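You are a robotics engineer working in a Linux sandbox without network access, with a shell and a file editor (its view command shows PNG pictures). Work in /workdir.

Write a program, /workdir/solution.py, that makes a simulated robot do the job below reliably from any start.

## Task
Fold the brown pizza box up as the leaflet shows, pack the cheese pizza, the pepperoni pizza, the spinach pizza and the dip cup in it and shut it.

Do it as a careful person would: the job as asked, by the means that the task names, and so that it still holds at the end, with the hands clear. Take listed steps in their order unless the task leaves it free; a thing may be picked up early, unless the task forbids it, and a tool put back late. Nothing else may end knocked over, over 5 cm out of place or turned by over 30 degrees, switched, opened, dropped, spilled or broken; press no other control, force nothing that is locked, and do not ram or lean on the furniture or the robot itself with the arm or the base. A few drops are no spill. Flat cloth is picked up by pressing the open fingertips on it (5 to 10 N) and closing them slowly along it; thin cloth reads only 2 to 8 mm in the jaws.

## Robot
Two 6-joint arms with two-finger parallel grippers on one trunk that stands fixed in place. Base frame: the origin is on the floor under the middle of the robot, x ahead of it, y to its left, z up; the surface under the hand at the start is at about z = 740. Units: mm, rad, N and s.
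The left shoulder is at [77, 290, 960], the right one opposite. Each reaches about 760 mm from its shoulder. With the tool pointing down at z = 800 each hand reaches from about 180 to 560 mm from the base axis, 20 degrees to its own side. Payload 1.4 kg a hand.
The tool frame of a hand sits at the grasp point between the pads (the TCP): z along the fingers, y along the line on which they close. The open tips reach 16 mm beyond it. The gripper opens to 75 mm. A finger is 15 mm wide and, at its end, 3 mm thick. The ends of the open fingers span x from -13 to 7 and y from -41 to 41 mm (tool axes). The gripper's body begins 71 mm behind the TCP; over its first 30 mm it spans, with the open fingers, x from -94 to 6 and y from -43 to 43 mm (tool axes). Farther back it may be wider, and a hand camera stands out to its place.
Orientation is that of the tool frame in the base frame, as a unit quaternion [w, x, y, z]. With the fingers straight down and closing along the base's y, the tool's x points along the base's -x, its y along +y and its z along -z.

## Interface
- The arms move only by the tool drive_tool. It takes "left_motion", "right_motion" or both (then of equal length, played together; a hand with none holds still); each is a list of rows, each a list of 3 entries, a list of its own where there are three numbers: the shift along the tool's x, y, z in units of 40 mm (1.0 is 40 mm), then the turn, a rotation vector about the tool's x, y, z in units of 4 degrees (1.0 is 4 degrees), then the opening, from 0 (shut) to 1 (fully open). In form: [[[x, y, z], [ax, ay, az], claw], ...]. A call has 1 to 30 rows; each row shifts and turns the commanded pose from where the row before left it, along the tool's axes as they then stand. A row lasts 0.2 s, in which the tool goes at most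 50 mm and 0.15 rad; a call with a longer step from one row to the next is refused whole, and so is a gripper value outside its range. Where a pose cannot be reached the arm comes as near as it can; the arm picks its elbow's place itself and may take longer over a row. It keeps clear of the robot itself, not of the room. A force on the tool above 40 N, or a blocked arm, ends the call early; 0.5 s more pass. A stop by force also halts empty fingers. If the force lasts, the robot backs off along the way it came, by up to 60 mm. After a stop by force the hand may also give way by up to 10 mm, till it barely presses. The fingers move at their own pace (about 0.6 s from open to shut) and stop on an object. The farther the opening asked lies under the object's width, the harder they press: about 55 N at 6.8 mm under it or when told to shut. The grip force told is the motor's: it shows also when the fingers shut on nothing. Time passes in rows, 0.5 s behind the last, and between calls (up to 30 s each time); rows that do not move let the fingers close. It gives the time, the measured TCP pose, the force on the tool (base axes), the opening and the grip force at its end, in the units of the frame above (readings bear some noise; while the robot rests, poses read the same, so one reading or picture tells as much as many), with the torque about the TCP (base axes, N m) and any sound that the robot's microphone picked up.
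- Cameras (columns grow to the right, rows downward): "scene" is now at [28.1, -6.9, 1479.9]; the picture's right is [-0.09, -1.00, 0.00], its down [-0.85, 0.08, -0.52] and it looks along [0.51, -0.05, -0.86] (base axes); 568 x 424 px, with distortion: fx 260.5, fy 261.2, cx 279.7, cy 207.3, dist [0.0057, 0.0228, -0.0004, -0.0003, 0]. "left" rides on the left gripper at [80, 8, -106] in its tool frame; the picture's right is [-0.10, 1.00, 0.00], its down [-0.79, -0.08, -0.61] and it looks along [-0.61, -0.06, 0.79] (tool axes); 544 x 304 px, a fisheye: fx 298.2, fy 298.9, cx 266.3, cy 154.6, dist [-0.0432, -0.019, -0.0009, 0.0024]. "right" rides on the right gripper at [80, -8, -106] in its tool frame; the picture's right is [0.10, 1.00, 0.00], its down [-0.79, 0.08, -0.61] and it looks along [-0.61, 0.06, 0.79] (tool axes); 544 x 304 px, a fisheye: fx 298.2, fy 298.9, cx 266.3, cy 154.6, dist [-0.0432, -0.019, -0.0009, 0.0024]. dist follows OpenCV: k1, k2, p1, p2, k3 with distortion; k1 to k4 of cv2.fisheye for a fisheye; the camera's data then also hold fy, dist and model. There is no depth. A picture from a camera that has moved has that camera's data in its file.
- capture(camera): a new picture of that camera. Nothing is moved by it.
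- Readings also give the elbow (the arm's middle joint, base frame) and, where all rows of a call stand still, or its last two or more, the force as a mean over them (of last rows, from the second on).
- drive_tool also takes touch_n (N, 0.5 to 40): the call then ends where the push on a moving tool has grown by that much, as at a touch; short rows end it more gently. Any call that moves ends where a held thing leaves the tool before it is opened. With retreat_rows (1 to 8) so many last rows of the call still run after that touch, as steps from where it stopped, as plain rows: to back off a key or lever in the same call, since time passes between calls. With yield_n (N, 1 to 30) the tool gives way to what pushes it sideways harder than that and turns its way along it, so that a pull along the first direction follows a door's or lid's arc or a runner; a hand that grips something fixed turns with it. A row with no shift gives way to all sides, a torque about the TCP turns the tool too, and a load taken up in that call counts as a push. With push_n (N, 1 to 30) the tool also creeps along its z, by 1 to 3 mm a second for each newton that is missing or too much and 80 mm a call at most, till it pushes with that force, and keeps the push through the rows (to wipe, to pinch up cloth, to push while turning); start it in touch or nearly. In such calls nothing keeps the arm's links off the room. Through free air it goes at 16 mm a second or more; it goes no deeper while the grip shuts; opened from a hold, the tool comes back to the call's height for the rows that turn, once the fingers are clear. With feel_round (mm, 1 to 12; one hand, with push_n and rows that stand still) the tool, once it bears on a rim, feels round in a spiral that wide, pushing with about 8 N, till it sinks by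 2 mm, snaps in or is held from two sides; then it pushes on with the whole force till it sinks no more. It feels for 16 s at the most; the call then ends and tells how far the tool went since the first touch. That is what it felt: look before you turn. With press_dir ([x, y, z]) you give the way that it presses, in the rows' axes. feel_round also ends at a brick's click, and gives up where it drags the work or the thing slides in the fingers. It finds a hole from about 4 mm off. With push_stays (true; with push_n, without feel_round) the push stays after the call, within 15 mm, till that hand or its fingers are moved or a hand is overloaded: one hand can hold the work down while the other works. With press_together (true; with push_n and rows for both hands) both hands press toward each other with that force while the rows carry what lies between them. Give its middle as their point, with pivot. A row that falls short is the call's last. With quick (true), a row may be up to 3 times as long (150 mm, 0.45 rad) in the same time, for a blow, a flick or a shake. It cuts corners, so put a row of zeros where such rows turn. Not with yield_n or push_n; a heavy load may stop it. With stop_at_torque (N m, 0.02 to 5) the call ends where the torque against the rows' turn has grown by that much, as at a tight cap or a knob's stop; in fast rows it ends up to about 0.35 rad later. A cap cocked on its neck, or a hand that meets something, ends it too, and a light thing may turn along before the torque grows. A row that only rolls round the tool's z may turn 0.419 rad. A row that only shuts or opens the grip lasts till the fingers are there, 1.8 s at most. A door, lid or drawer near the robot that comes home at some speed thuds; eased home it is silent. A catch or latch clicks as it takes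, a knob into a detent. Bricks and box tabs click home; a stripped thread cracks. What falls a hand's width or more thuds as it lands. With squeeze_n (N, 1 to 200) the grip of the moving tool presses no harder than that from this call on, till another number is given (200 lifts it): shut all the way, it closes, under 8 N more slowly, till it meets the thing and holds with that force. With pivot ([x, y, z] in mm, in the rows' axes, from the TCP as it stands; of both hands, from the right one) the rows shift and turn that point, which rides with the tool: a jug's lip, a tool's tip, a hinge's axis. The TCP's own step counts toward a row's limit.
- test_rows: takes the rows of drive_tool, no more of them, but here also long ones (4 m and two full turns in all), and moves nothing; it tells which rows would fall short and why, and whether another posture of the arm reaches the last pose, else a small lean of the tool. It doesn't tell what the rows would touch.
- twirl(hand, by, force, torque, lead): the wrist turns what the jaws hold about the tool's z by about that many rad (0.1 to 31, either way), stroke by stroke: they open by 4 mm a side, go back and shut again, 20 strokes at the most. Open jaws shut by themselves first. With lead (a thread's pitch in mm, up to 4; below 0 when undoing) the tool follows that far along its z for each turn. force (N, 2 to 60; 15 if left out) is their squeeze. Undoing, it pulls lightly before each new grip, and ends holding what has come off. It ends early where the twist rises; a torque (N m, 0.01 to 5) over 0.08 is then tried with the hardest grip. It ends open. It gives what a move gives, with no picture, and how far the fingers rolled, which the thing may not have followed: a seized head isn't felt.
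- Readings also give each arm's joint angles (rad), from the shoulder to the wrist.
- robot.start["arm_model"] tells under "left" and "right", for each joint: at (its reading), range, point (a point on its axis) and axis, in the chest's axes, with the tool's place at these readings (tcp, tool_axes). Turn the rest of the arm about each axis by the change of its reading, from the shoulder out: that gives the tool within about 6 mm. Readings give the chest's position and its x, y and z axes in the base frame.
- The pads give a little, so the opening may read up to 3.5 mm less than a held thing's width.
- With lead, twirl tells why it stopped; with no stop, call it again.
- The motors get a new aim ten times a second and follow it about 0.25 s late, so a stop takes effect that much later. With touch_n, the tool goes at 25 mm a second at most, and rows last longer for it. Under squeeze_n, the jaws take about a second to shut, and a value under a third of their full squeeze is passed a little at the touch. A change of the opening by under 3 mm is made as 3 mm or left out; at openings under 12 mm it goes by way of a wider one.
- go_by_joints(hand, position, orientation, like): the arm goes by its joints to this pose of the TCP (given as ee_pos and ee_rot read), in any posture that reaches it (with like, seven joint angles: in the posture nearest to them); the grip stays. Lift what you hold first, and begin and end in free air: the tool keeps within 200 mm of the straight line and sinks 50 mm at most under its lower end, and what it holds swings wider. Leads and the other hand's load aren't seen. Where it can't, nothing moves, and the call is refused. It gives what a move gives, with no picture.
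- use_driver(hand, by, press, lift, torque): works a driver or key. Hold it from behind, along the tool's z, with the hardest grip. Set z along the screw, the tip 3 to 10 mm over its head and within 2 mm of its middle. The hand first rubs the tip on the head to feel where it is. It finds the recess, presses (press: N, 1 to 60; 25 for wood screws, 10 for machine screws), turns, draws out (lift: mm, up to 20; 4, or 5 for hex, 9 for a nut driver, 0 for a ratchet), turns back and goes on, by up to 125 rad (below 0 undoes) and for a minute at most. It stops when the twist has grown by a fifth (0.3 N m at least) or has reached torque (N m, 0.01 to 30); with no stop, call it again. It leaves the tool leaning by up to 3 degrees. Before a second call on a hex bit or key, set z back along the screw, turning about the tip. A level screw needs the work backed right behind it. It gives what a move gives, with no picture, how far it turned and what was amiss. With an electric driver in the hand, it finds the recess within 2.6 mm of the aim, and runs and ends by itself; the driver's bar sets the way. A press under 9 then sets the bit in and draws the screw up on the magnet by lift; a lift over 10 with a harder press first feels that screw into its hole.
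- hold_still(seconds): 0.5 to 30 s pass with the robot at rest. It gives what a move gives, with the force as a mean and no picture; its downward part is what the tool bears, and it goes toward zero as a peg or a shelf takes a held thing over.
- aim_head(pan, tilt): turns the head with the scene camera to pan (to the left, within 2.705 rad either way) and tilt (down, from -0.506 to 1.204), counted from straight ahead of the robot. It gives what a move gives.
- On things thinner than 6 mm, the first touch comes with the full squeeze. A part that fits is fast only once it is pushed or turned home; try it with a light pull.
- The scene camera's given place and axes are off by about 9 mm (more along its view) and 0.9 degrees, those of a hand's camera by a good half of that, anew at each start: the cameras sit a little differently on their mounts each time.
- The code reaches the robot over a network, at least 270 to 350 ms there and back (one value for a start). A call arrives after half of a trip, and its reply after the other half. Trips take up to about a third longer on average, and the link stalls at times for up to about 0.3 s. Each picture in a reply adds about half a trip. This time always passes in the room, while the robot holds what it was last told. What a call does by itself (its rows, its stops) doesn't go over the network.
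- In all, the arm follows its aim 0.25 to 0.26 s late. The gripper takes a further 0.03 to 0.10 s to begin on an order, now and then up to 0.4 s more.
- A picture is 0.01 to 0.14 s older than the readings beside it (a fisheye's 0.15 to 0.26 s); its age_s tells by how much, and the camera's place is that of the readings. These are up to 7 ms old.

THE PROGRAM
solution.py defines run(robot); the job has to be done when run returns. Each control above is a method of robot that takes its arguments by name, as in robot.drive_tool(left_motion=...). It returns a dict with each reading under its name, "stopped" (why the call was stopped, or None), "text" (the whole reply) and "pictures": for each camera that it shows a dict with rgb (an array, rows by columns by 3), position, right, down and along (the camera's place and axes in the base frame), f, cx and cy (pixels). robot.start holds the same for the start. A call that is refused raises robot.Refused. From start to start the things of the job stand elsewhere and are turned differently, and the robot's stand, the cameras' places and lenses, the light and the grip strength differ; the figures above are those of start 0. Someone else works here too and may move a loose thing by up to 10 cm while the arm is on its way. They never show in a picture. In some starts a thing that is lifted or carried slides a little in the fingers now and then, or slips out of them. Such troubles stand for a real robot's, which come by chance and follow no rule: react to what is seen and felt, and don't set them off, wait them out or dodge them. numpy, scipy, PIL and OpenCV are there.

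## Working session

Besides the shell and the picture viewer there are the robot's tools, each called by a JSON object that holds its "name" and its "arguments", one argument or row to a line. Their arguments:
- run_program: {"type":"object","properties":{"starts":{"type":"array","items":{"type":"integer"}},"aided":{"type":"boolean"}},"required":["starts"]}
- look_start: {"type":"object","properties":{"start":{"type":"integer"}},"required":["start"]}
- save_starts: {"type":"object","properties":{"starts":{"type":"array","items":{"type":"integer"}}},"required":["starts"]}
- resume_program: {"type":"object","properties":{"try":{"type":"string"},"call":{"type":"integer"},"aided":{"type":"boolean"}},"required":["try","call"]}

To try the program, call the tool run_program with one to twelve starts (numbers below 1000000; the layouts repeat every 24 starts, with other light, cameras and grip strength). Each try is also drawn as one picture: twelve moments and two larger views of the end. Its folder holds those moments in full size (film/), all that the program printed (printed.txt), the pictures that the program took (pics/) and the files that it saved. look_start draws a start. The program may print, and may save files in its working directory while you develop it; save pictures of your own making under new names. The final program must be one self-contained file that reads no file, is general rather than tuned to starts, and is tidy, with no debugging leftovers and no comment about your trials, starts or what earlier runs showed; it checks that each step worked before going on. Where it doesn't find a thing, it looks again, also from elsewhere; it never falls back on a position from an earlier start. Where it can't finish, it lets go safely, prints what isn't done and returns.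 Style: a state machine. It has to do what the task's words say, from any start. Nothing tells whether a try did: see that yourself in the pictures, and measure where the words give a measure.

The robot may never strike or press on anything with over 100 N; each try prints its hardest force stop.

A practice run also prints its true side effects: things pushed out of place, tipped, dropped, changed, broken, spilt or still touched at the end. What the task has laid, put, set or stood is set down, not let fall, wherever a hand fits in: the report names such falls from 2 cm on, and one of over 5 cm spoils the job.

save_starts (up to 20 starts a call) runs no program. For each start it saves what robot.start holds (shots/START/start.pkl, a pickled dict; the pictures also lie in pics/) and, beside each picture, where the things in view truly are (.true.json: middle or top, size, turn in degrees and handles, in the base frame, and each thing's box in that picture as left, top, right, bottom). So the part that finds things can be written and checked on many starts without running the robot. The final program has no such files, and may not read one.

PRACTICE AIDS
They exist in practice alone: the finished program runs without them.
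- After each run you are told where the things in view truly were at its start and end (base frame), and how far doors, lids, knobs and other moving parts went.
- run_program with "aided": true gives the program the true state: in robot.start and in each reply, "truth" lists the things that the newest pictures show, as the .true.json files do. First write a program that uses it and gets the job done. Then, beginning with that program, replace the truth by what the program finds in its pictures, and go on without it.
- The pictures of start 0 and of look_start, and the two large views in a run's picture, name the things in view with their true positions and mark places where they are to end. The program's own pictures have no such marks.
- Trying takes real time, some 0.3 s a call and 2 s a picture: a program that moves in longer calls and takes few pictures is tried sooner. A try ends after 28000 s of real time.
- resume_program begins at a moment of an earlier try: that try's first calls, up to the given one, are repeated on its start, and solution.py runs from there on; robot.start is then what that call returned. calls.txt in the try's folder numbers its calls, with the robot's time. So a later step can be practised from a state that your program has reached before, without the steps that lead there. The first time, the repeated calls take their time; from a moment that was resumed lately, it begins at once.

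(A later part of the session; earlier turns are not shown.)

View /tmp/all0.png

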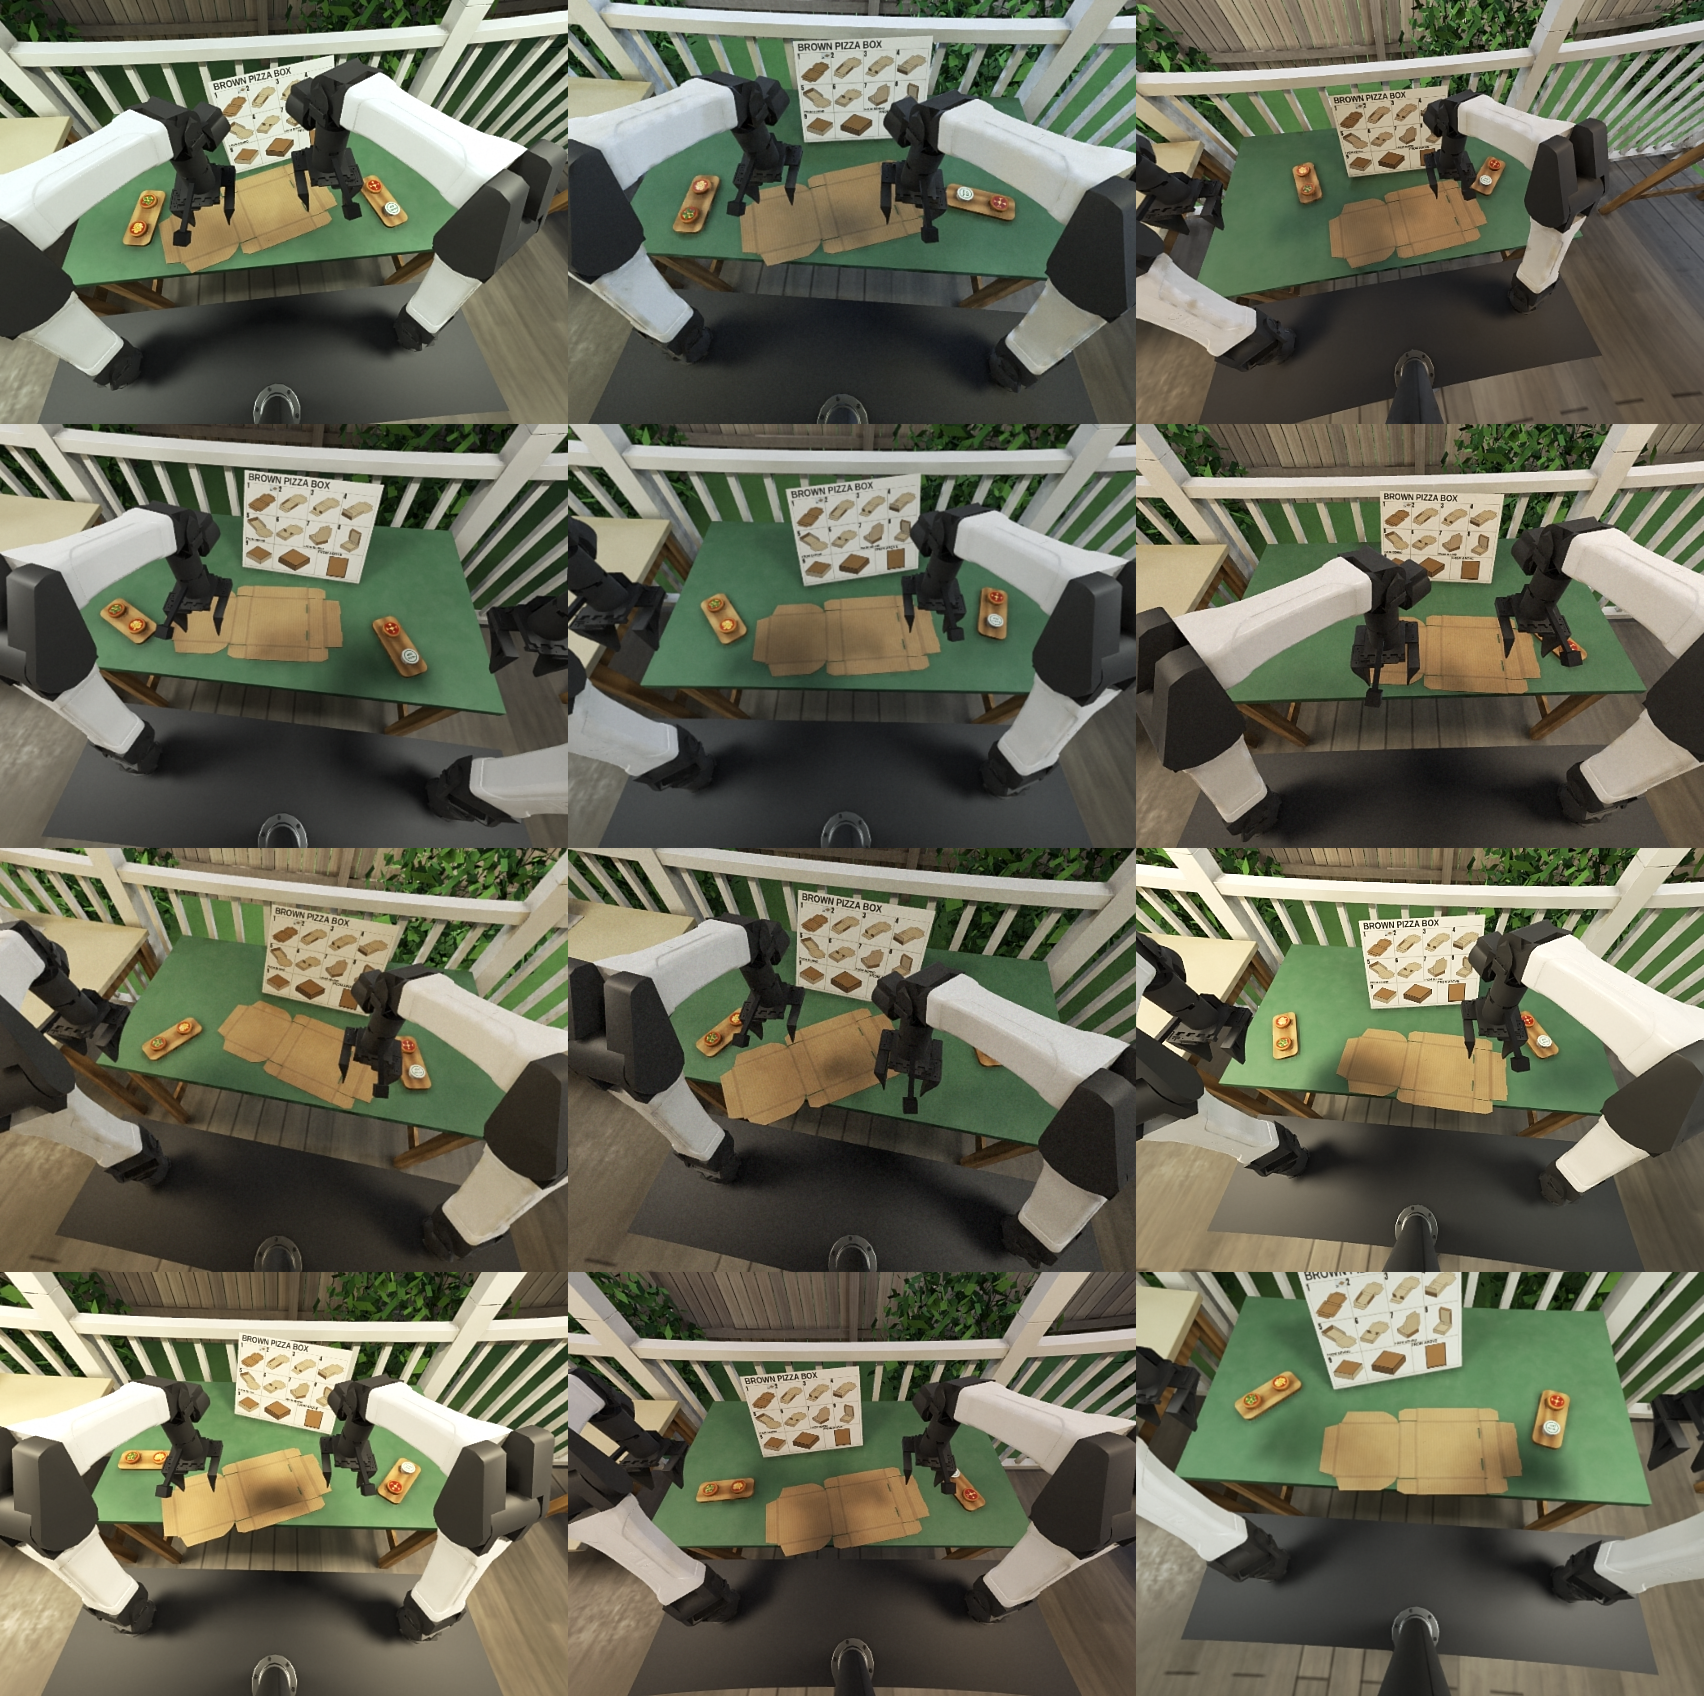

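View /tmp/all1.png

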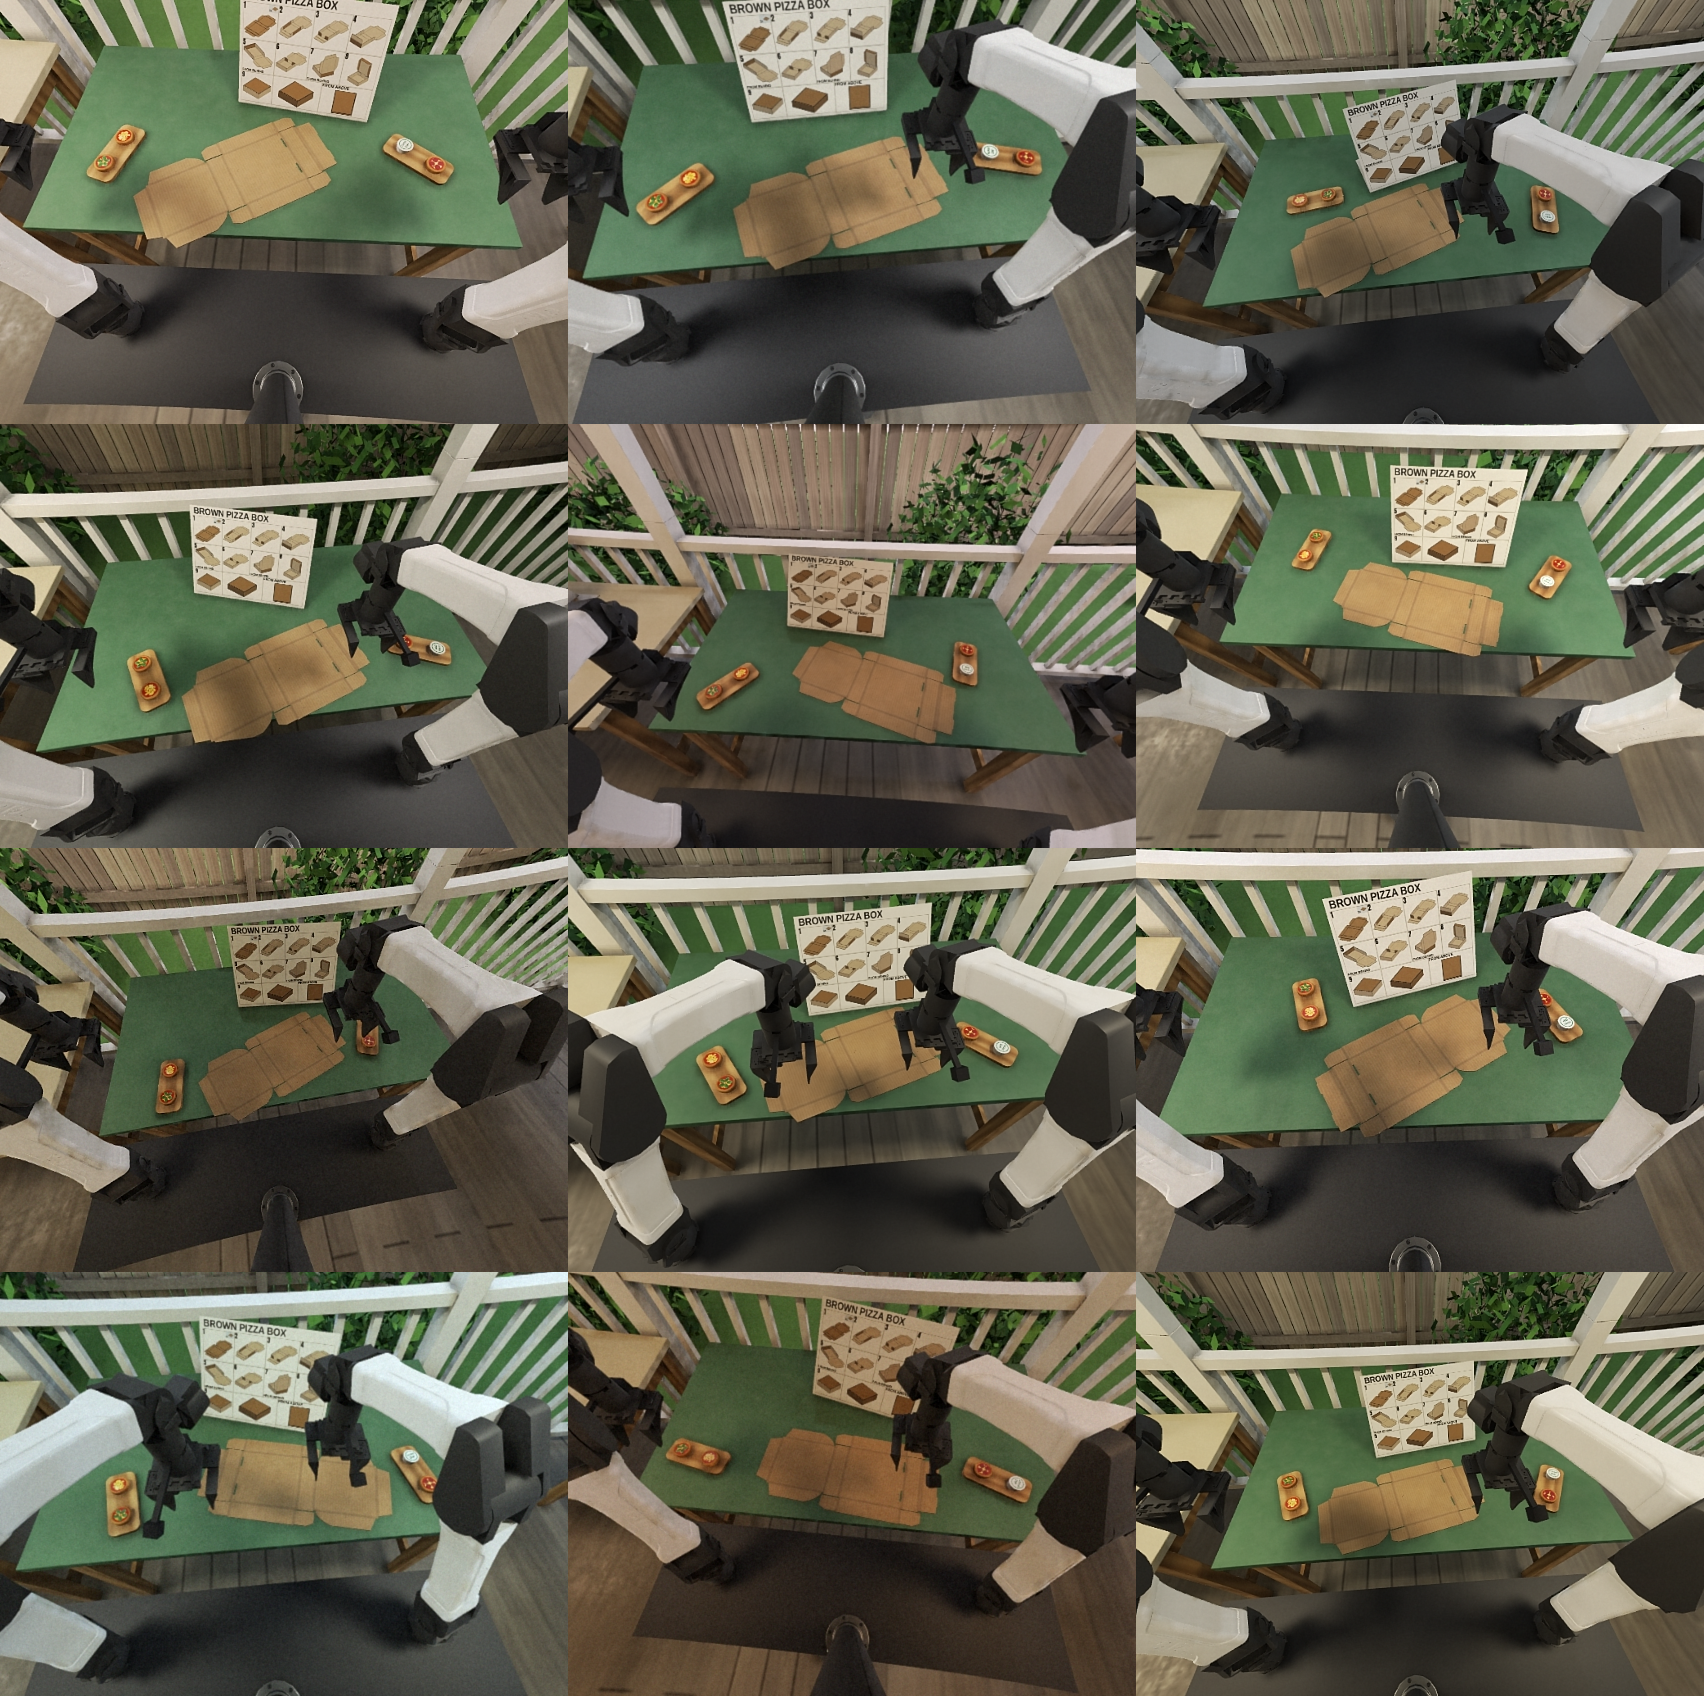

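```bash
cd /workdir; python3 - <<'E'
import json,pickle
import numpy as np
from PIL import Image
a=Image.open('shots/13/pics/000_scene.png').crop((145,0,335,130)).resize((190*6,130*6),Image.LANCZOS)
a.save('/tmp/a.png')
parts={}
for s in range(24):
    th={}
    for c in ['scene','left','right']:
        for t in json.load(open(f'shots/{s}/pics/000_{c}.true.json'))['things']:
            th[t['name']]=t
    b=th['brown pizza box']
    if 'brown pizza box back wall' in th: ax=np.array(th['brown pizza box back wall']['axis'])
    y=np.radians(b['yaw']); R=np.array([[np.cos(y),-np.sin(y),0],[np.sin(y),np.cos(y),0],[0,0,1]])
    c=np.array(b['centre'])
    for k,t in th.items():
        if 'pivot' in t:
            parts.setdefault(k,[]).append(np.r_[R.T@(t['centre']-c),R.T@(t['pivot']-c),R.T@t['axis'],R.T@(t['handles'][0]-c) if 'handles' in t else [0,0,0],t['shut_open'],t['now']])
        elif k.endswith('inside'): parts.setdefault(k,[]).append(R.T@(t['top']-c))
        elif 'box' not in k and s<4: print(t)
np.set_printoptions(precision=1,suppress=True,linewidth=200)
for k,v in parts.items(): print(k,len(v),np.mean(v,0))
for s in [0,2,3,11,12,20]:
    st=pickle.load(open(f'shots/{s}/start.pkl','rb')); print(s,st['text'].replace('\n',' | '))
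    p=st['pictures']['scene']; print({k:v for k,v in p.items() if k!='rgb'})
E
```

```text
{'name': 'cheese pizza', 'centre': [430.0, 383.0, 760.0], 'size': [55.0, 55.0, 17.0], 'yaw': -99.0, 'tilt': 0, 'foot_top_z': [752.0, 769.0], 'box': [508, 138, 528, 162]}
{'name': 'pepperoni pizza', 'centre': [512.0, -386.0, 760.0], 'size': [55.0, 55.0, 17.0], 'yaw': 147.0, 'tilt': 0, 'foot_top_z': [752.0, 769.0], 'box': [103, 118, 134, 149]}
{'name': 'spinach pizza', 'centre': [528.0, 368.0, 760.0], 'size': [55.0, 55.0, 17.0], 'yaw': -19.0, 'tilt': 0, 'foot_top_z': [752.0, 769.0], 'box': [484, 175, 505, 197]}
{'name': 'dip cup', 'centre': [416.0, -415.0, 762.0], 'size': [46.0, 46.0, 20.0], 'yaw': 107.0, 'tilt': 0, 'foot_top_z': [752.0, 772.0], 'box': [78, 67, 108, 101]}
{'name': 'cheese pizza', 'centre': [494.0, 480.0, 760.0], 'size': [55.0, 55.0, 17.0], 'yaw': 90.0, 'tilt': 0, 'foot_top_z': [752.0, 769.0], 'box': [519, 168, 537, 191]}
{'name': 'pepperoni pizza', 'centre': [490.0, -421.0, 760.0], 'size': [55.0, 55.0, 17.0], 'yaw': 26.0, 'tilt': 0, 'foot_top_z': [752.0, 769.0], 'box': [42, 142, 72, 175]}
{'name': 'spinach pizza', 'centre': [394.0, 481.0, 760.0], 'size': [55.0, 55.0, 17.0], 'yaw': 170.0, 'tilt': 0, 'foot_top_z': [752.0, 769.0], 'box': [539, 129, 556, 155]}
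{'name': 'dip cup', 'centre': [513.0, -324.0, 762.0], 'size': [46.0, 46.0, 20.0], 'yaw': -14.0, 'tilt': 0, 'foot_top_z': [752.0, 772.0], 'box': [93, 162, 123, 192]}
{'name': 'cheese pizza', 'centre': [681.0, 343.0, 760.0], 'size': [55.0, 55.0, 17.0], 'yaw': 105.0, 'tilt': 0, 'foot_top_z': [752.0, 769.0], 'box': [471, 220, 493, 242]}
{'name': 'pepperoni pizza', 'centre': [583.0, -446.0, 760.0], 'size': [55.0, 55.0, 17.0], 'yaw': 89.0, 'tilt': 0, 'foot_top_z': [752.0, 769.0], 'box': [72, 161, 102, 192]}
{'name': 'spinach pizza', 'centre': [584.0, 317.0, 760.0], 'size': [55.0, 55.0, 17.0], 'yaw': -175.0, 'tilt': 0, 'foot_top_z': [752.0, 769.0], 'box': [486, 188, 508, 213]}
{'name': 'dip cup', 'centre': [507.0, -380.0, 762.0], 'size': [46.0, 46.0, 20.0], 'yaw': 49.0, 'tilt': 0, 'foot_top_z': [752.0, 772.0], 'box': [92, 126, 122, 160]}
{'name': 'cheese pizza', 'centre': [417.0, 507.0, 760.0], 'size': [55.0, 55.0, 17.0], 'yaw': -29.0, 'tilt': 0, 'foot_top_z': [752.0, 769.0], 'box': [562, 164, 573, 181]}
{'name': 'pepperoni pizza', 'centre': [495.0, -275.0, 760.0], 'size': [55.0, 55.0, 17.0], 'yaw': 155.0, 'tilt': 0, 'foot_top_z': [752.0, 769.0], 'box': [322, 164, 331, 190]}
{'name': 'spinach pizza', 'centre': [466.0, 595.0, 760.0], 'size': [55.0, 55.0, 17.0], 'yaw': 51.0, 'tilt': 0, 'foot_top_z': [752.0, 769.0], 'box': [563, 178, 573, 194]}
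{'name': 'dip cup', 'centre': [405.0, -317.0, 762.0], 'size': [46.0, 46.0, 20.0], 'yaw': 115.0, 'tilt': 0, 'foot_top_z': [752.0, 772.0], 'box': [312, 108, 347, 143]}
{'name': 'serving board', 'centre': [450.0, -296.0, 746.0], 'size': [84.0, 200.0, 12.0], 'yaw': 115.0, 'tilt': 0, 'foot_top_z': [740.0, 752.0], 'box': [292, 81, 362, 197]}
brown pizza box inside 24 [0.  1.7 2. ]
brown pizza box left lid wing 14 [-105.2  239.7    0.   -86.5  236.4    0.     0.     1.     0.  -118.3  250.5    0.    90.     0.     0. ]
brown pizza box left back ear 19 [-115.3  120.2    0.  -116.2   93.2    0.     1.    -0.     0.  -105.9  140.7    0.    90.     0.     0. ]
brown pizza box lid 13 [  0.6 236.2   0.    0.5 144.4   0.    1.   -0.    0.    0.    0.    0.   90.    0.    0. ]
brown pizza box back wall 17 [  0.  120.9   0.    0.1  96.7   0.    1.   -0.    0.    0.    0.    0.   90.    0.    0. ]
brown pizza box left side 18 [-115.8    0.1    0.   -91.5    0.     0.    -0.     1.     0.     0.     0.     0.    90.     0.     0. ]
brown pizza box left front ear 22 [-115.6 -122.4    0.  -116.3  -93.1    0.    -1.     0.     0.  -106.  -145.1    0.    90.     0.     0. ]
brown pizza box lid flap 19 [  0.3 347.3   0.    0.2 327.7   0.    1.   -0.    0.    0.3 359.5   0.   90.    0.    0. ]
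brown pizza box right lid wing 10 [106.5 239.1   0.   87.7 236.1   0.   -0.   -1.    0.  119.6 250.    0.   90.    0.    0. ]
brown pizza box right back ear 7 [115.7 119.9   0.  116.4  92.8   0.    1.   -0.    0.  111.6 140.3   0.   90.    0.    0. ]
brown pizza box front wall 20 [  -0.1 -120.8    0.     0.1  -96.6    0.    -1.    -0.     0.     0.     0.     0.    90.     0.     0. ]
brown pizza box wall top 17 [  -0.1 -148.2    0.     0.2 -144.5    0.    -1.    -0.     0.     0.     0.     0.    90.     0.     0. ]
brown pizza box inner wall 16 [  -0.1 -175.1    0.    -0.2 -151.5    0.    -1.     0.     0.    -0.1 -190.5    0.    90.     0.     0. ]
brown pizza box right side 8 [115.8   0.1   0.   91.6   0.2   0.   -0.   -1.    0.    0.    0.    0.   90.    0.    0. ]
brown pizza box right front ear 9 [ 115.5 -122.     0.   116.3  -92.8    0.    -1.    -0.     0.   111.6 -144.8    0.    90.     0.     0. ]
0 clock: 0.0 | left_ee_pos: [312.6, 117.6, 982.6] | left_ee_rot: [0.001, 0.006, 1.0, -0.005] | left_force: [0.0, 0.1, -0.6] | left_moment: [-0.03, -0.01, -0.01] | left_width: 75.2 | left_finger_force: 0.1 | left_joint angles: [0.55, 0.286, 0.0, 1.485, 1.361, 1.562, 0.538] | left_elbow: [141.0, 250.9, 1212.9] | right_ee_pos: [304.4, -138.1, 1019.5] | right_ee_rot: [0.002, -0.005, 1.0, 0.004] | right_force: [0.9, 0.3, 0.3] | right_moment: [-0.02, 0.01, -0.02] | right_width: 75.2 | right_finger_force: 0.0 | right_joint angles: [0.51, 0.232, 0.0, 1.407, 1.496, 1.566, 0.499] | right_elbow: [130.0, -260.9, 1217.0] | chest position: [-0.1, -0.0, 960.1] | chest axes: [[1.0, 0.0, 0.0], [0.0, 1.0, 0.0], [0.0, 0.0, 1.0]] | head pan, tilt: [-0.093, 1.03]
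{'position': array([  28.1,   -6.9, 1479.9]), 'right': array([-0.1, -1. ,  0. ]), 'down': array([-0.9,  0.1, -0.5]), 'along': array([ 0.5, -0. , -0.9]), 'f': 260.5, 'cx': 279.7, 'cy': 207.3, 'fy': 261.2, 'dist': array([ 0.,  0., -0., -0.,  0.]), 'model': 'radial', 'age_s': 0.117}
2 clock: 0.0 | left_ee_pos: [356.2, 486.9, 951.1] | left_ee_rot: [0.003, -0.005, 1.0, 0.004] | left_force: [0.4, -0.3, 0.8] | left_moment: [0.02, 0.0, 0.05] | left_width: 74.9 | left_finger_force: 0.1 | left_joint angles: [-0.501, 0.449, 0.0, 1.388, 1.299, 1.576, -0.49] | left_elbow: [178.1, 365.0, 1198.3] | right_ee_pos: [356.4, -169.5, 952.1] | right_ee_rot: [0.001, -0.005, 1.0, 0.004] | right_force: [-0.6, 0.0, -0.1] | right_moment: [0.0, 0.0, -0.02] | right_width: 74.9 | right_finger_force: 0.0 | right_joint angles: [0.363, 0.354, 0.0, 1.517, 1.265, 1.562, 0.354] | right_elbow: [164.0, -259.9, 1207.8] | chest position: [-0.0, -0.2, 960.0] | chest axes: [[1.0, 0.0, 0.0], [0.0, 1.0, 0.0], [0.0, 0.0, 1.0]] | head pan, tilt: [-0.171, 1.042]
{'position': array([  26.4,  -12.4, 1478.9]), 'right': array([-0.2, -1. ,  0. ]), 'down': array([-0.9,  0.1, -0.5]), 'along': array([ 0.5, -0.1, -0.9]), 'f': 222.5, 'cx': 279.7, 'cy': 207.3, 'fy': 223.1, 'dist': array([ 0.,  0., -0., -0.,  0.]), 'model': 'radial', 'age_s': 0.107}
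3 clock: 0.0 | left_ee_pos: [325.2, 227.4, 951.4] | left_ee_rot: [0.004, 0.005, 1.0, 0.004] | left_force: [-0.1, 0.5, 0.9] | left_moment: [-0.02, -0.02, -0.01] | left_width: 75.0 | left_finger_force: 0.1 | left_joint angles: [0.236, 0.175, 0.0, 1.749, 1.215, 1.578, 0.225] | left_elbow: [124.0, 285.1, 1219.9] | right_ee_pos: [289.2, -413.2, 983.3] | right_ee_rot: [-0.005, 0.005, 1.0, -0.003] | right_force: [1.2, -0.4, 0.1] | right_moment: [-0.01, 0.0, 0.02] | right_width: 75.0 | right_finger_force: 0.1 | right_joint angles: [-0.389, 0.098, 0.0, 1.71, 1.34, 1.58, -0.379] | right_elbow: [102.0, -316.9, 1223.0] | chest position: [-0.0, 0.2, 960.1] | chest axes: [[1.0, 0.0, 0.0], [0.0, 1.0, 0.0], [0.0, 0.0, 1.0]] | head pan, tilt: [0.096, 1.045]
{'position': array([  26.9,    7. , 1478.6]), 'right': array([ 0.1, -1. ,  0. ]), 'down': array([-0.9, -0.1, -0.5]), 'along': array([ 0.5,  0. , -0.9]), 'f': 269.1, 'cx': 279.7, 'cy': 207.3, 'fy': 269.9, 'dist': array([ 0.,  0., -0., -0.,  0.]), 'model': 'radial', 'age_s': 0.015}
11 clock: 0.0 | left_ee_pos: [326.2, 530.0, 952.0] | left_ee_rot: [0.001, -0.005, 1.0, 0.004] | left_force: [-0.8, -0.3, -0.1] | left_moment: [0.03, 0.0, 0.02] | left_width: 75.1 | left_finger_force: 0.1 | left_joint angles: [-0.635, 0.442, 0.0, 1.396, 1.299, 1.578, -0.627] | left_elbow: [167.0, 379.0, 1199.1] | right_ee_pos: [259.1, -456.2, 1006.3] | right_ee_rot: [-0.005, 0.004, 1.0, -0.002] | right_force: [0.5, 0.3, 0.5] | right_moment: [0.0, 0.05, 0.01] | right_width: 75.1 | right_finger_force: 0.1 | right_joint angles: [-0.567, 0.075, 0.0, 1.646, 1.428, 1.58, -0.557] | right_elbow: [93.1, -321.0, 1222.9] | chest position: [0.0, -0.1, 960.1] | chest axes: [[1.0, 0.0, 0.0], [0.0, 1.0, 0.0], [0.0, 0.0, 1.0]] | head pan, tilt: [0.056, 1.196]
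{'position': array([  14.8,    3.4, 1468.5]), 'right': array([ 0.1, -1. ,  0. ]), 'down': array([-0.9, -0.1, -0.4]), 'along': array([ 0.4,  0. , -0.9]), 'f': 278.9, 'cx': 279.7, 'cy': 207.3, 'fy': 279.7, 'dist': array([ 0.,  0., -0., -0.,  0.]), 'model': 'radial', 'age_s': 0.042}
12 clock: 0.0 | left_ee_pos: [298.3, 556.8, 952.2] | left_ee_rot: [0.001, -0.003, 1.0, 0.006] | left_force: [0.1, -0.7, -0.7] | left_moment: [0.0, 0.03, 0.0] | left_width: 75.0 | left_finger_force: 0.0 | left_joint angles: [-0.735, 0.419, 0.0, 1.426, 1.288, 1.578, -0.728] | left_elbow: [155.0, 385.0, 1201.1] | right_ee_pos: [278.3, -434.9, 1000.4] | right_ee_rot: [-0.003, 0.004, 1.0, -0.004] | right_force: [0.2, -0.3, -0.4] | right_moment: [-0.03, 0.01, -0.01] | right_width: 75.0 | right_finger_force: 0.1 | right_joint angles: [-0.471, 0.091, 0.0, 1.651, 1.403, 1.58, -0.463] | right_elbow: [99.1, -320.0, 1223.2] | chest position: [0.1, 0.1, 960.0] | chest axes: [[1.0, 0.0, 0.0], [0.0, 1.0, 0.0], [0.0, 0.0, 1.0]] | head pan, tilt: [0.042, 1.126]
{'position': array([  20.7,    2.8, 1473. ]), 'right': array([ 0., -1.,  0.]), 'down': array([-0.9, -0. , -0.4]), 'along': array([ 0.4,  0. , -0.9]), 'f': 294.1, 'cx': 279.7, 'cy': 207.3, 'fy': 294.9, 'dist': array([ 0.,  0., -0., -0.,  0.]), 'model': 'radial', 'age_s': 0.022}
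20 clock: 0.0 | left_ee_pos: [339.4, 509.9, 952.1] | left_ee_rot: [0.001, -0.004, 1.0, 0.005] | left_force: [-0.6, 0.0, -0.8] | left_moment: [0.01, 0.04, -0.01] | left_width: 75.0 | left_finger_force: 0.0 | left_joint angles: [-0.574, 0.436, 0.0, 1.401, 1.297, 1.578, -0.565] | left_elbow: [169.9, 370.9, 1199.0] | right_ee_pos: [337.7, -205.4, 953.0] | right_ee_rot: [0.003, -0.005, 1.0, 0.003] | right_force: [-1.1, 0.0, -0.6] | right_moment: [0.02, 0.0, 0.03] | right_width: 75.0 | right_finger_force: 0.0 | right_joint angles: [0.284, 0.239, 0.0, 1.663, 1.232, 1.564, 0.274] | right_elbow: [139.1, -277.1, 1216.0] | chest position: [0.1, 0.1, 960.1] | chest axes: [[1.0, 0.0, 0.0], [0.0, 1.0, 0.0], [0.0, 0.0, 1.0]] | head pan, tilt: [-0.047, 1.077]
{'position': array([  24.7,   -3.3, 1476.4]), 'right': array([-0., -1.,  0.]), 'down': array([-0.9,  0. , -0.5]), 'along': array([ 0.5, -0. , -0.9]), 'f': 292.3, 'cx': 279.7, 'cy': 207.3, 'fy': 293.1, 'dist': array([ 0.,  0., -0., -0.,  0.]), 'model': 'radial', 'age_s': 0.104}
```

View /tmp/a.png

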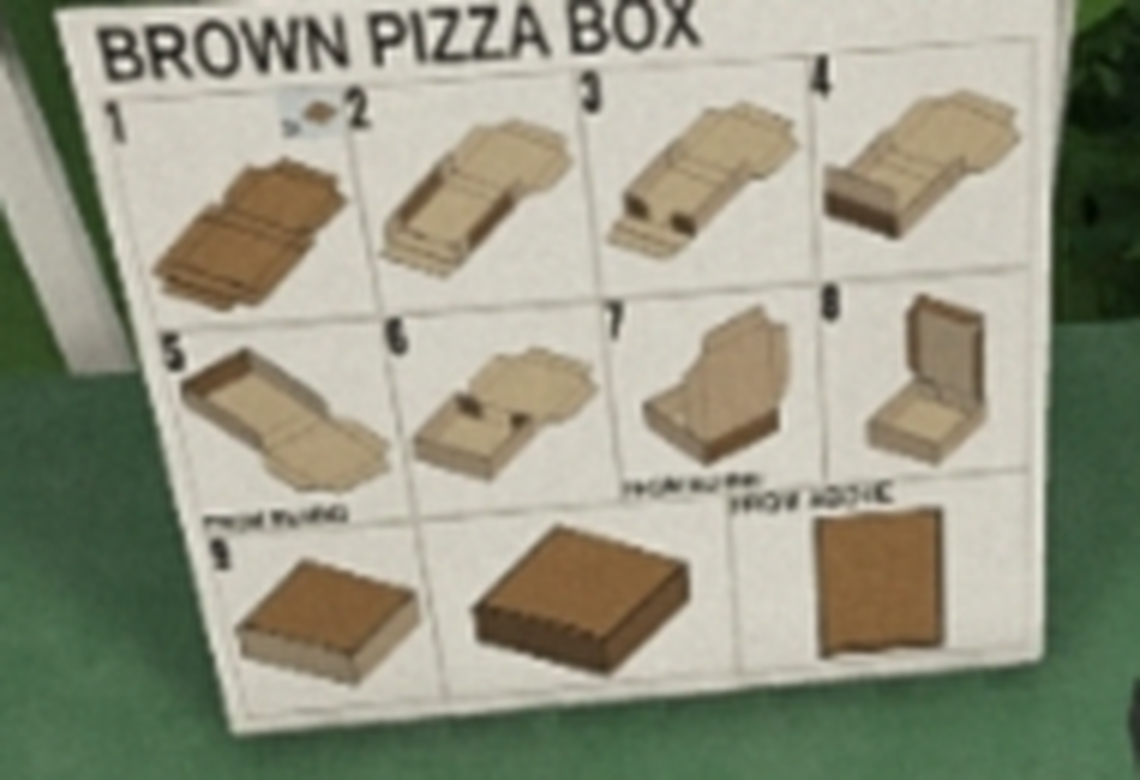

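```bash
mkdir -p /workdir/dev; cd /workdir/dev; cat > lib0.py <<'E'
import time, pickle
import numpy as np, cv2
from scipy.spatial.transform import Rotation as Rot
np.set_printoptions(precision=1, suppress=True, linewidth=200)

def unit(v):
    v = np.asarray(v, float); return v / np.linalg.norm(v)
def quat_R(q): return Rot.from_quat([q[1], q[2], q[3], q[0]]).as_matrix()
def R_quat(R):
    q = Rot.from_matrix(R).as_quat(); return [float(q[3]), float(q[0]), float(q[1]), float(q[2])]
def rot(axis, deg): return Rot.from_rotvec(unit(axis) * np.radians(deg)).as_matrix()
def rvec(R): return Rot.from_matrix(R).as_rotvec()
X, Y, Z = np.eye(3)
DOWN = np.diag([-1., 1., -1.])
def frame(z, x):
    z = unit(z); x = unit(np.asarray(x, float) - z * np.dot(x, z)); return np.c_[x, np.cross(z, x), z]

class Bot:
    def __init__(s, robot):
        s.robot = robot; s.r = robot.start; s.cmd = {}; s.grip = {}
        for h in ('left', 'right'):
            s.cmd[h] = s.pose(h); s.grip[h] = float(np.clip(s.r[h + '_width'] / 75, 0, 1))
    def pose(s, h): return np.array(s.r[h + '_ee_pos'], float), quat_R(s.r[h + '_ee_rot'])
    def rows(s, h, p, R, grip, n):
        p0, R0 = s.cmd[h]; w = rvec(R0.T @ R) / n; out = []; Rk = R0
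        for k in range(n):
            out.append([list(map(float, Rk.T @ (p - p0) / n / 40)), list(map(float, np.degrees(w) / 4)), grip])
            Rk = Rk @ Rot.from_rotvec(w).as_matrix()
        return out
    def move(s, step=40, **kw):
        goals = {h: kw.pop(h) for h in ('left', 'right') if h in kw}
        n = 1
        for h, (p, R, g) in goals.items():
            p0, R0 = s.cmd[h]
            n = max(n, int(np.ceil(np.linalg.norm(np.array(p) - p0) / step)), int(np.ceil(np.linalg.norm(rvec(R0.T @ R)) / .13)))
        rows = {h + '_motion': s.rows(h, np.array(p, float), R, g, n) for h, (p, R, g) in goals.items()}
        for i in range(0, n, 30):
            s.r = s.robot.drive_tool(**{k: v[i:i + 30] for k, v in rows.items()}, **kw)
        for h, (p, R, g) in goals.items():
            s.cmd[h] = (np.array(p, float), R); s.grip[h] = g
            pm, Rm = s.pose(h)
            print(h, 'cmd', np.array(p), 'err', pm - p, 'rot', np.degrees(rvec(Rm @ R.T)), 'F', s.r[h + '_force'], 'w', s.r[h+'_width'], s.r['stopped'])
        return s.r
E
cat > e1.py <<'E'
def run(robot):
    b = Bot(robot)
    print([m for m in dir(robot) if not m.startswith('_')])
    r = b.move(left=([330, 450, 1000], DOWN, 1.0), right=([330, -450, 1000], DOWN, 1.0))
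    print(r['text']); print(r.keys(), list(r['pictures']))
    print(r.get('truth'))
    r = robot.capture(camera='scene'); print(r['text'])
    # look at the leaflet
    R = rot(Y, -40) @ DOWN
    b.move(right=([600, -100, 950], R, 1.0))
    robot.capture(camera='right')
    R = rot(Y, -15) @ DOWN
    b.move(right=([680, -100, 930], R, 1.0))
    robot.capture(camera='right')
    b.move(right=([450, -100, 860], DOWN, 1.0))
    robot.capture(camera='right')
    b.move(right=([450, -160, 800], DOWN, 0.0))
    robot.capture(camera='right')
    b.move(right=([400, -160, 950], DOWN, 0.0))
    b.move(left=([400, 100, 900], rot(Z, -90) @ rot(Y, -30) @ DOWN, 1.0))
    robot.capture(camera='left')
    b.move(right=([400, -160, 950], rot(Z, 90) @ DOWN, 1.0))
    robot.capture(camera='left')
    robot.capture(camera='right')
    robot.capture(camera='scene')
E
cat lib0.py e1.py > ../solution.py
```

```text
(no output)
```

{"name": "run_program", "arguments": {
  "starts": [4],
  "aided": true
}}

```text
start 4: the program ran to its end; ended at 23 s after 17 calls; force stops 0; side effects: none; picture: runs/003_start4/film.png
truly, at the start (base frame, mm): brown pizza box middle [466.0, -72.0, 741.0], turned 5.0 degrees; cheese pizza middle [469.0, 381.0, 760.0], turned -53.0 degrees; brown pizza box inside top [466.0, -70.0, 743.0], turned 5.0 degrees; pepperoni pizza middle [594.0, -483.0, 760.0], turned 113.0 degrees; spinach pizza middle [548.0, 441.0, 760.0], turned 27.0 degrees; dip cup middle [498.0, -454.0, 762.0], turned 73.0 degrees; brown pizza box left front ear middle [362.0, -204.0, 741.0], turned to -0.0 degrees (shut 90.0, open 0.0); brown pizza box left side middle [351.0, -82.0, 741.0], turned to 0.0 degrees (shut 90.0, open 0.0); brown pizza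 box front wall middle [477.0, -192.0, 741.0], turned to -0.0 degrees (shut 90.0, open 0.0); brown pizza box wall top middle [479.0, -219.0, 741.0], turned to -0.0 degrees (shut 90.0, open 0.0); brown pizza box inner wall middle [482.0, -246.0, 741.0], turned to 0.0 degrees (shut 90.0, open 0.0); brown pizza box left back ear middle [340.0, 37.0, 741.0], turned to 0.0 degrees (shut 90.0, open 0.0); brown pizza box right front ear middle [592.0, -183.0, 741.0], turned to -0.0 degrees (shut 90.0, open 0.0); brown pizza box back wall middle [454.0, 49.0, 741.0], turned to -0.0 degrees (shut 90.0, open 0.0); brown pizza box right side middle [581.0, -61.0, 741.0], turned to 0.0 degrees (shut 90.0, open 0.0); brown pizza box lid flap middle [433.0, 274.0, 741.0], turned to 0.0 degrees (shut 90.0, open 0.0)
truly, at the end (base frame, mm): brown pizza box middle [465.0, -72.0, 742.0], turned 5.0 degrees; cheese pizza middle [469.0, 381.0, 760.0], turned -53.0 degrees; brown pizza box inside top [465.0, -71.0, 743.0], turned 5.0 degrees; pepperoni pizza middle [594.0, -483.0, 760.0], turned 113.0 degrees; spinach pizza middle [548.0, 441.0, 760.0], turned 27.0 degrees; dip cup middle [498.0, -454.0, 762.0], turned 73.0 degrees; brown pizza box left front ear middle [362.0, -205.0, 742.0], turned to 0.0 degrees (shut 90.0, open 0.0); brown pizza box left side middle [350.0, -83.0, 742.0], turned to 0.0 degrees (shut 90.0, open 0.0); brown pizza box lid middle [444.0, 163.0, 741.0], turned to 0.0 degrees (shut 90.0, open 0.0); brown pizza box left lid wing middle [338.0, 156.0, 742.0], turned to 0.0 degrees (shut 90.0, open 0.0); brown pizza box back wall middle [454.0, 48.0, 741.0], turned to -0.0 degrees (shut 90.0, open 0.0); brown pizza box left back ear middle [339.0, 37.0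, 742.0], turned to 0.0 degrees (shut 90.0, open 0.0); brown pizza box front wall middle [476.0, -193.0, 742.0], turned to 0.0 degrees (shut 90.0, open 0.0); brown pizza box wall top middle [479.0, -220.0, 742.0], turned to -0.0 degrees (shut 90.0, open 0.0); brown pizza box inner wall middle [481.0, -247.0, 742.0], turned to -0.0 degrees (shut 90.0, open 0.0); brown pizza box right lid wing middle [549.0, 176.0, 741.0], turned to 0.0 degrees (shut 90.0, open 0.0)
truly, parts that move: brown pizza box left front ear turns from 90 (shut) to 0 (open) degrees: -0 at the start, -0 to -0 on the way, 0 at the end; brown pizza box left side turns from 90 (shut) to 0 (open) degrees: 0 at the start, 0 to 0 on the way, 0 at the end; brown pizza box front wall turns from 90 (shut) to 0 (open) degrees: -0 at the start, -0 to -0 on the way, 0 at the end; brown pizza box wall top turns from 90 (shut) to 0 (open) degrees: -0 at the start, -0 to -0 on the way, -0 at the end; brown pizza box inner wall turns from 90 (shut) to 0 (open) degrees: 0 at the start, 0 to 0 on the way, -0 at the end; brown pizza box left back ear turns from 90 (shut) to 0 (open) degrees: 0 at the start, 0 to 0 on the way, 0 at the end; brown pizza box right front ear turns from 90 (shut) to 0 (open) degrees: -0 at the start, -0 to -0 on the way, 0 at the end; brown pizza box back wall turns from 90 (shut) to 0 (open) degrees: -0 at the start, -0 to -0 on the way, -0 at the end
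 'handles': [[432.0, 286.0, 741.0]], 'moves': 'turns', 'axis': [1.0, 0.09, 0.0], 'pivot': [435.0, 255.0, 741.0], 'now': 0.0, 'shut_open': [90.0, 0.0]}, {'name': 'serving board', 'centre': [546.0, -468.0, 746.0], 'size': [84.0, 200.0, 12.0], 'yaw': 73.0, 'tilt': 0, 'foot_top_z': [740.0, 752.0]}, {'name': 'brown pizza box left front ear', 'centre': [362.0, -204.0, 741.0], 'handles': [[374.0, -226.0, 741.0]], 'moves': 'turns', 'axis': [-1.0, -0.09, 0.0], 'pivot': [359.0, -175.0, 741.0], 'now': -0.0, 'shut_open': [90.0, 0.0]}, {'name': 'brown pizza box inner wall', 'centre': [482.0, -246.0, 741.0], 'handles': [[483.0, -261.0, 741.0]], 'moves': 'turns', 'axis': [-1.0, -0.09, 0.0], 'pivot': [480.0, -222.0, 741.0], 'now': 0.0, 'shut_open': [90.0, 0.0]}, {'name': 'brown pizza box wall top', 'centre': [479.0, -219.0, 741.0], 'moves': 'turns', 'axis': [-1.0, -0.09, 0.0], 'pivot': [479.0, -216.0, 741.0], 'now': -0.0, 'shut_open': [90.0, 0.0]}, {'name': 'brown pizza box left lid wing', 'centre': [338.0, 157.0, 741.0], 'handles': [[324.0, 167.0, 741.0]], 'moves': 'turns', 'axis': [-0.09, 1.0, 0.0], 'pivot': [357.0, 156.0, 741.0], 'now': 0.0, 'shut_open': [90.0, 0.0]}, {'name': 'brown pizza box front wall', 'centre': [477.0, -192.0, 741.0], 'moves': 'turns', 'axis': [-1.0, -0.09, 0.0], 'pivot': [475.0, -168.0, 741.0], 'now': -0.0, 'shut_open': [90.0, 0.0]}, {'name': 'brown pizza box lid', 'centre': [444.0, 164.0, 741.0], 'moves': 'turns', 'axis': [1.0, 0.09, 0.0], 'pivot': [452.0, 72.0, 741.0], 'now': 0.0, 'shut_open': [90.0, 0.0]}, {'name': 'brown pizza box right lid wing', 'centre': [549.0, 177.0, 741.0], 'handles': [[561.0, 189.0, 741.0]], 'moves': 'turns', 'axis': [0.09, -1.0, 0.0], 'pivot': [530.0, 172.0, 741.0], 'now': 0.0, 'shut_open': [90.0, 0.0]}]
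taken
right cmd [ 600 -100  950] err [-2.9  0.8 -0.6] rot [0.1 0.8 1. ] F [0.4, -0.2, 1.1] w 75.0 None
right cmd [ 680 -100  930] err [-56.4   2.1  22.8] rot [  0.6 -23.9   0.2] F [-5.1, -2.8, -0.9] w 75.0 None
right cmd [ 450 -100  860] err [-32.1  -5.3 -63.3] rot [ -1.5 -19.5   0.9] F [3.6, 2.1, -1.2] w 75.0 None
right cmd [ 450 -160  800] err [-18.    8.4 -46.7] rot [  2.  -17.4  -0.7] F [-7.6, 2.6, 30.7] w 0.0 None
right cmd [ 400 -160  950] err [-48.    4.8 -84.5] rot [  1.2 -22.    0.9] F [3.4, 2.3, 0.3] w 0.0 None
left cmd [400 100 900] err [-2.7  4.4  0.1] rot [0.8 0.8 1.2] F [-5.1, 1.6, -0.5] w 75.0 None
right cmd [ 400 -160  950] err [-58.6  -0.5 -86.1] rot [  0.4 -19.8  -1.5] F [3.5, 3.0, -0.9] w 75.0 None
```

```bash
cd /workdir/runs/003_start4; ls . pics film; cat calls.txt | cut -c1-200; grep -v "^\[{" printed.txt | cut -c1-400 | head -70
```

```text
.:
calls.txt
film
film.png
pics
printed.txt
solution.py

film:
00_0s.png
01_2s.png
02_2s.png
03_7s.png
04_7s.png
05_14s.png
06_14s.png
07_22s.png
08_22s.png
09_23s.png
10_23s.png
11_23s.png

pics:
000_left.json
000_left.png
000_right.json
000_right.png
000_scene.json
000_scene.png
002_scene.json
002_scene.png
004_right.json
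004_right.png
007_right.json
007_right.png
009_right.json
009_right.png
011_right.json
011_right.png
015_left.json
015_left.png
018_left.json
018_left.png
019_right.json
019_right.png
020_scene.json
020_scene.png
1 2.1 s drive_tool
2 2.4 s capture
3 5.9 s drive_tool
4 6.3 s capture
5 7.5 s drive_tool
6 7.8 s capture
7 10.2 s drive_tool
8 10.5 s capture
9 12.1 s drive_tool
10 12.4 s capture
11 14.2 s drive_tool
12 17.7 s drive_tool
13 18.0 s capture
14 21.6 s drive_tool
15 21.9 s capture
16 22.4 s capture
17 22.9 s capture
['Refused', 'start']
left cmd [ 330  450 1000] err [ 2.2  1.4 -0.6] rot [ 0.2 -0.2 -0.2] F [-4.5, -1.9, -2.7] w 75.0 None
right cmd [ 330 -450 1000] err [ 3.2  0.1 -0.3] rot [-0.6 -1.  -1.3] F [-3.6, 3.0, -2.0] w 75.0 None
clock: 2.1
left_ee_pos: [332.2, 451.4, 999.4]
left_ee_rot: [0.002, 0.002, 1.0, 0.002]
left_force: [-4.5, -1.9, -2.7]
left_moment: [0.04, -0.01, -0.04]
left_width: 75.0
left_finger_force: 0.0
left_joint angles: [-0.445, 0.304, 0.0, 1.398, 1.436, 1.573, -0.449]
left_elbow: [149.0, 342.1, 1212.0]
right_ee_pos: [333.2, -449.9, 999.7]
right_ee_rot: [0.009, 0.011, 1.0, -0.005]
right_force: [-3.6, 3.0, -2.0]
right_moment: [0.0, -0.03, -0.05]
right_width: 75.0
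right_finger_force: 0.1
right_joint angles: [-0.443, 0.29, 0.0, 1.41, 1.419, 1.574, -0.421]
right_elbow: [146.0, -341.1, 1213.0]
left joints allow a turn about the tool's z of: [1.571, -2.618]
right joints allow a turn about the tool's z of: [2.618, -1.571]
chest position: [-0.1, 0.1, 960.0]
chest axes: [[1.0, 0.0, 0.0], [0.0, 1.0, 0.0], [0.0, 0.0, 1.0]]
head pan, tilt: [0.019, 1.035]
dict_keys(['stopped', 'text', 'clock', 'left_ee_pos', 'left_ee_rot', 'left_force', 'left_moment', 'left_width', 'left_finger_force', 'left_joint angles', 'left_elbow', 'right_ee_pos', 'right_ee_rot', 'right_force', 'right_moment', 'right_width', 'right_finger_force', 'right_joint angles', 'right_elbow', "left joints allow a turn about the tool's z of", "right joints allow a turn about the tool's z
taken
right cmd [ 600 -100  950] err [-2.9  0.8 -0.6] rot [0.1 0.8 1. ] F [0.4, -0.2, 1.1] w 75.0 None
right cmd [ 680 -100  930] err [-56.4   2.1  22.8] rot [  0.6 -23.9   0.2] F [-5.1, -2.8, -0.9] w 75.0 None
right cmd [ 450 -100  860] err [-32.1  -5.3 -63.3] rot [ -1.5 -19.5   0.9] F [3.6, 2.1, -1.2] w 75.0 None
right cmd [ 450 -160  800] err [-18.    8.4 -46.7] rot [  2.  -17.4  -0.7] F [-7.6, 2.6, 30.7] w 0.0 None
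right cmd [ 400 -160  950] err [-48.    4.8 -84.5] rot [  1.2 -22.    0.9] F [3.4, 2.3, 0.3] w 0.0 None
left cmd [400 100 900] err [-2.7  4.4  0.1] rot [0.8 0.8 1.2] F [-5.1, 1.6, -0.5] w 75.0 None
right cmd [ 400 -160  950] err [-58.6  -0.5 -86.1] rot [  0.4 -19.8  -1.5] F [3.5, 3.0, -0.9] w 75.0 None
```

```bash
cd /workdir/dev; cat > mont.py <<'E'
import sys
from PIL import Image, ImageDraw
def mont(files,out='/tmp/m.png',cols=3,scale=1.0):
    ims=[Image.open(f).convert('RGB') for f in files]
    ims=[i.resize((int(i.width*scale),int(i.height*scale)),Image.LANCZOS) for i in ims]
    w=max(i.width for i in ims); rows=[ims[k:k+cols] for k in range(0,len(ims),cols)]
    hs=[max(i.height for i in r) for r in rows]
    W=Image.new('RGB',(w*min(cols,len(ims)),sum(hs)))
    y=0;k=0
    for r,h in zip(rows,hs):
        for j,i in enumerate(r):
            W.paste(i,(j*w,y)); ImageDraw.Draw(W).text((j*w+3,y+2),files[k].split('/')[-1],fill=(255,255,0)); k+=1
        y+=h
    W.save(out)
if __name__=='__main__':
    mont(sys.argv[3:],cols=int(sys.argv[1]),scale=float(sys.argv[2]))
E
cd ../runs/003_start4/pics; python3 /workdir/dev/mont.py 2 1.5 004_right.png 007_right.png 009_right.png 011_right.png 015_left.png 018_left.png 019_right.png 020_scene.png; grep "^dict_keys" ../printed.txt
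```

```text
dict_keys(['stopped', 'text', 'clock', 'left_ee_pos', 'left_ee_rot', 'left_force', 'left_moment', 'left_width', 'left_finger_force', 'left_joint angles', 'left_elbow', 'right_ee_pos', 'right_ee_rot', 'right_force', 'right_moment', 'right_width', 'right_finger_force', 'right_joint angles', 'right_elbow', "left joints allow a turn about the tool's z of", "right joints allow a turn about the tool's z of", 'chest position', 'chest axes', 'head pan, tilt', 'truth', 'pictures']) []
```

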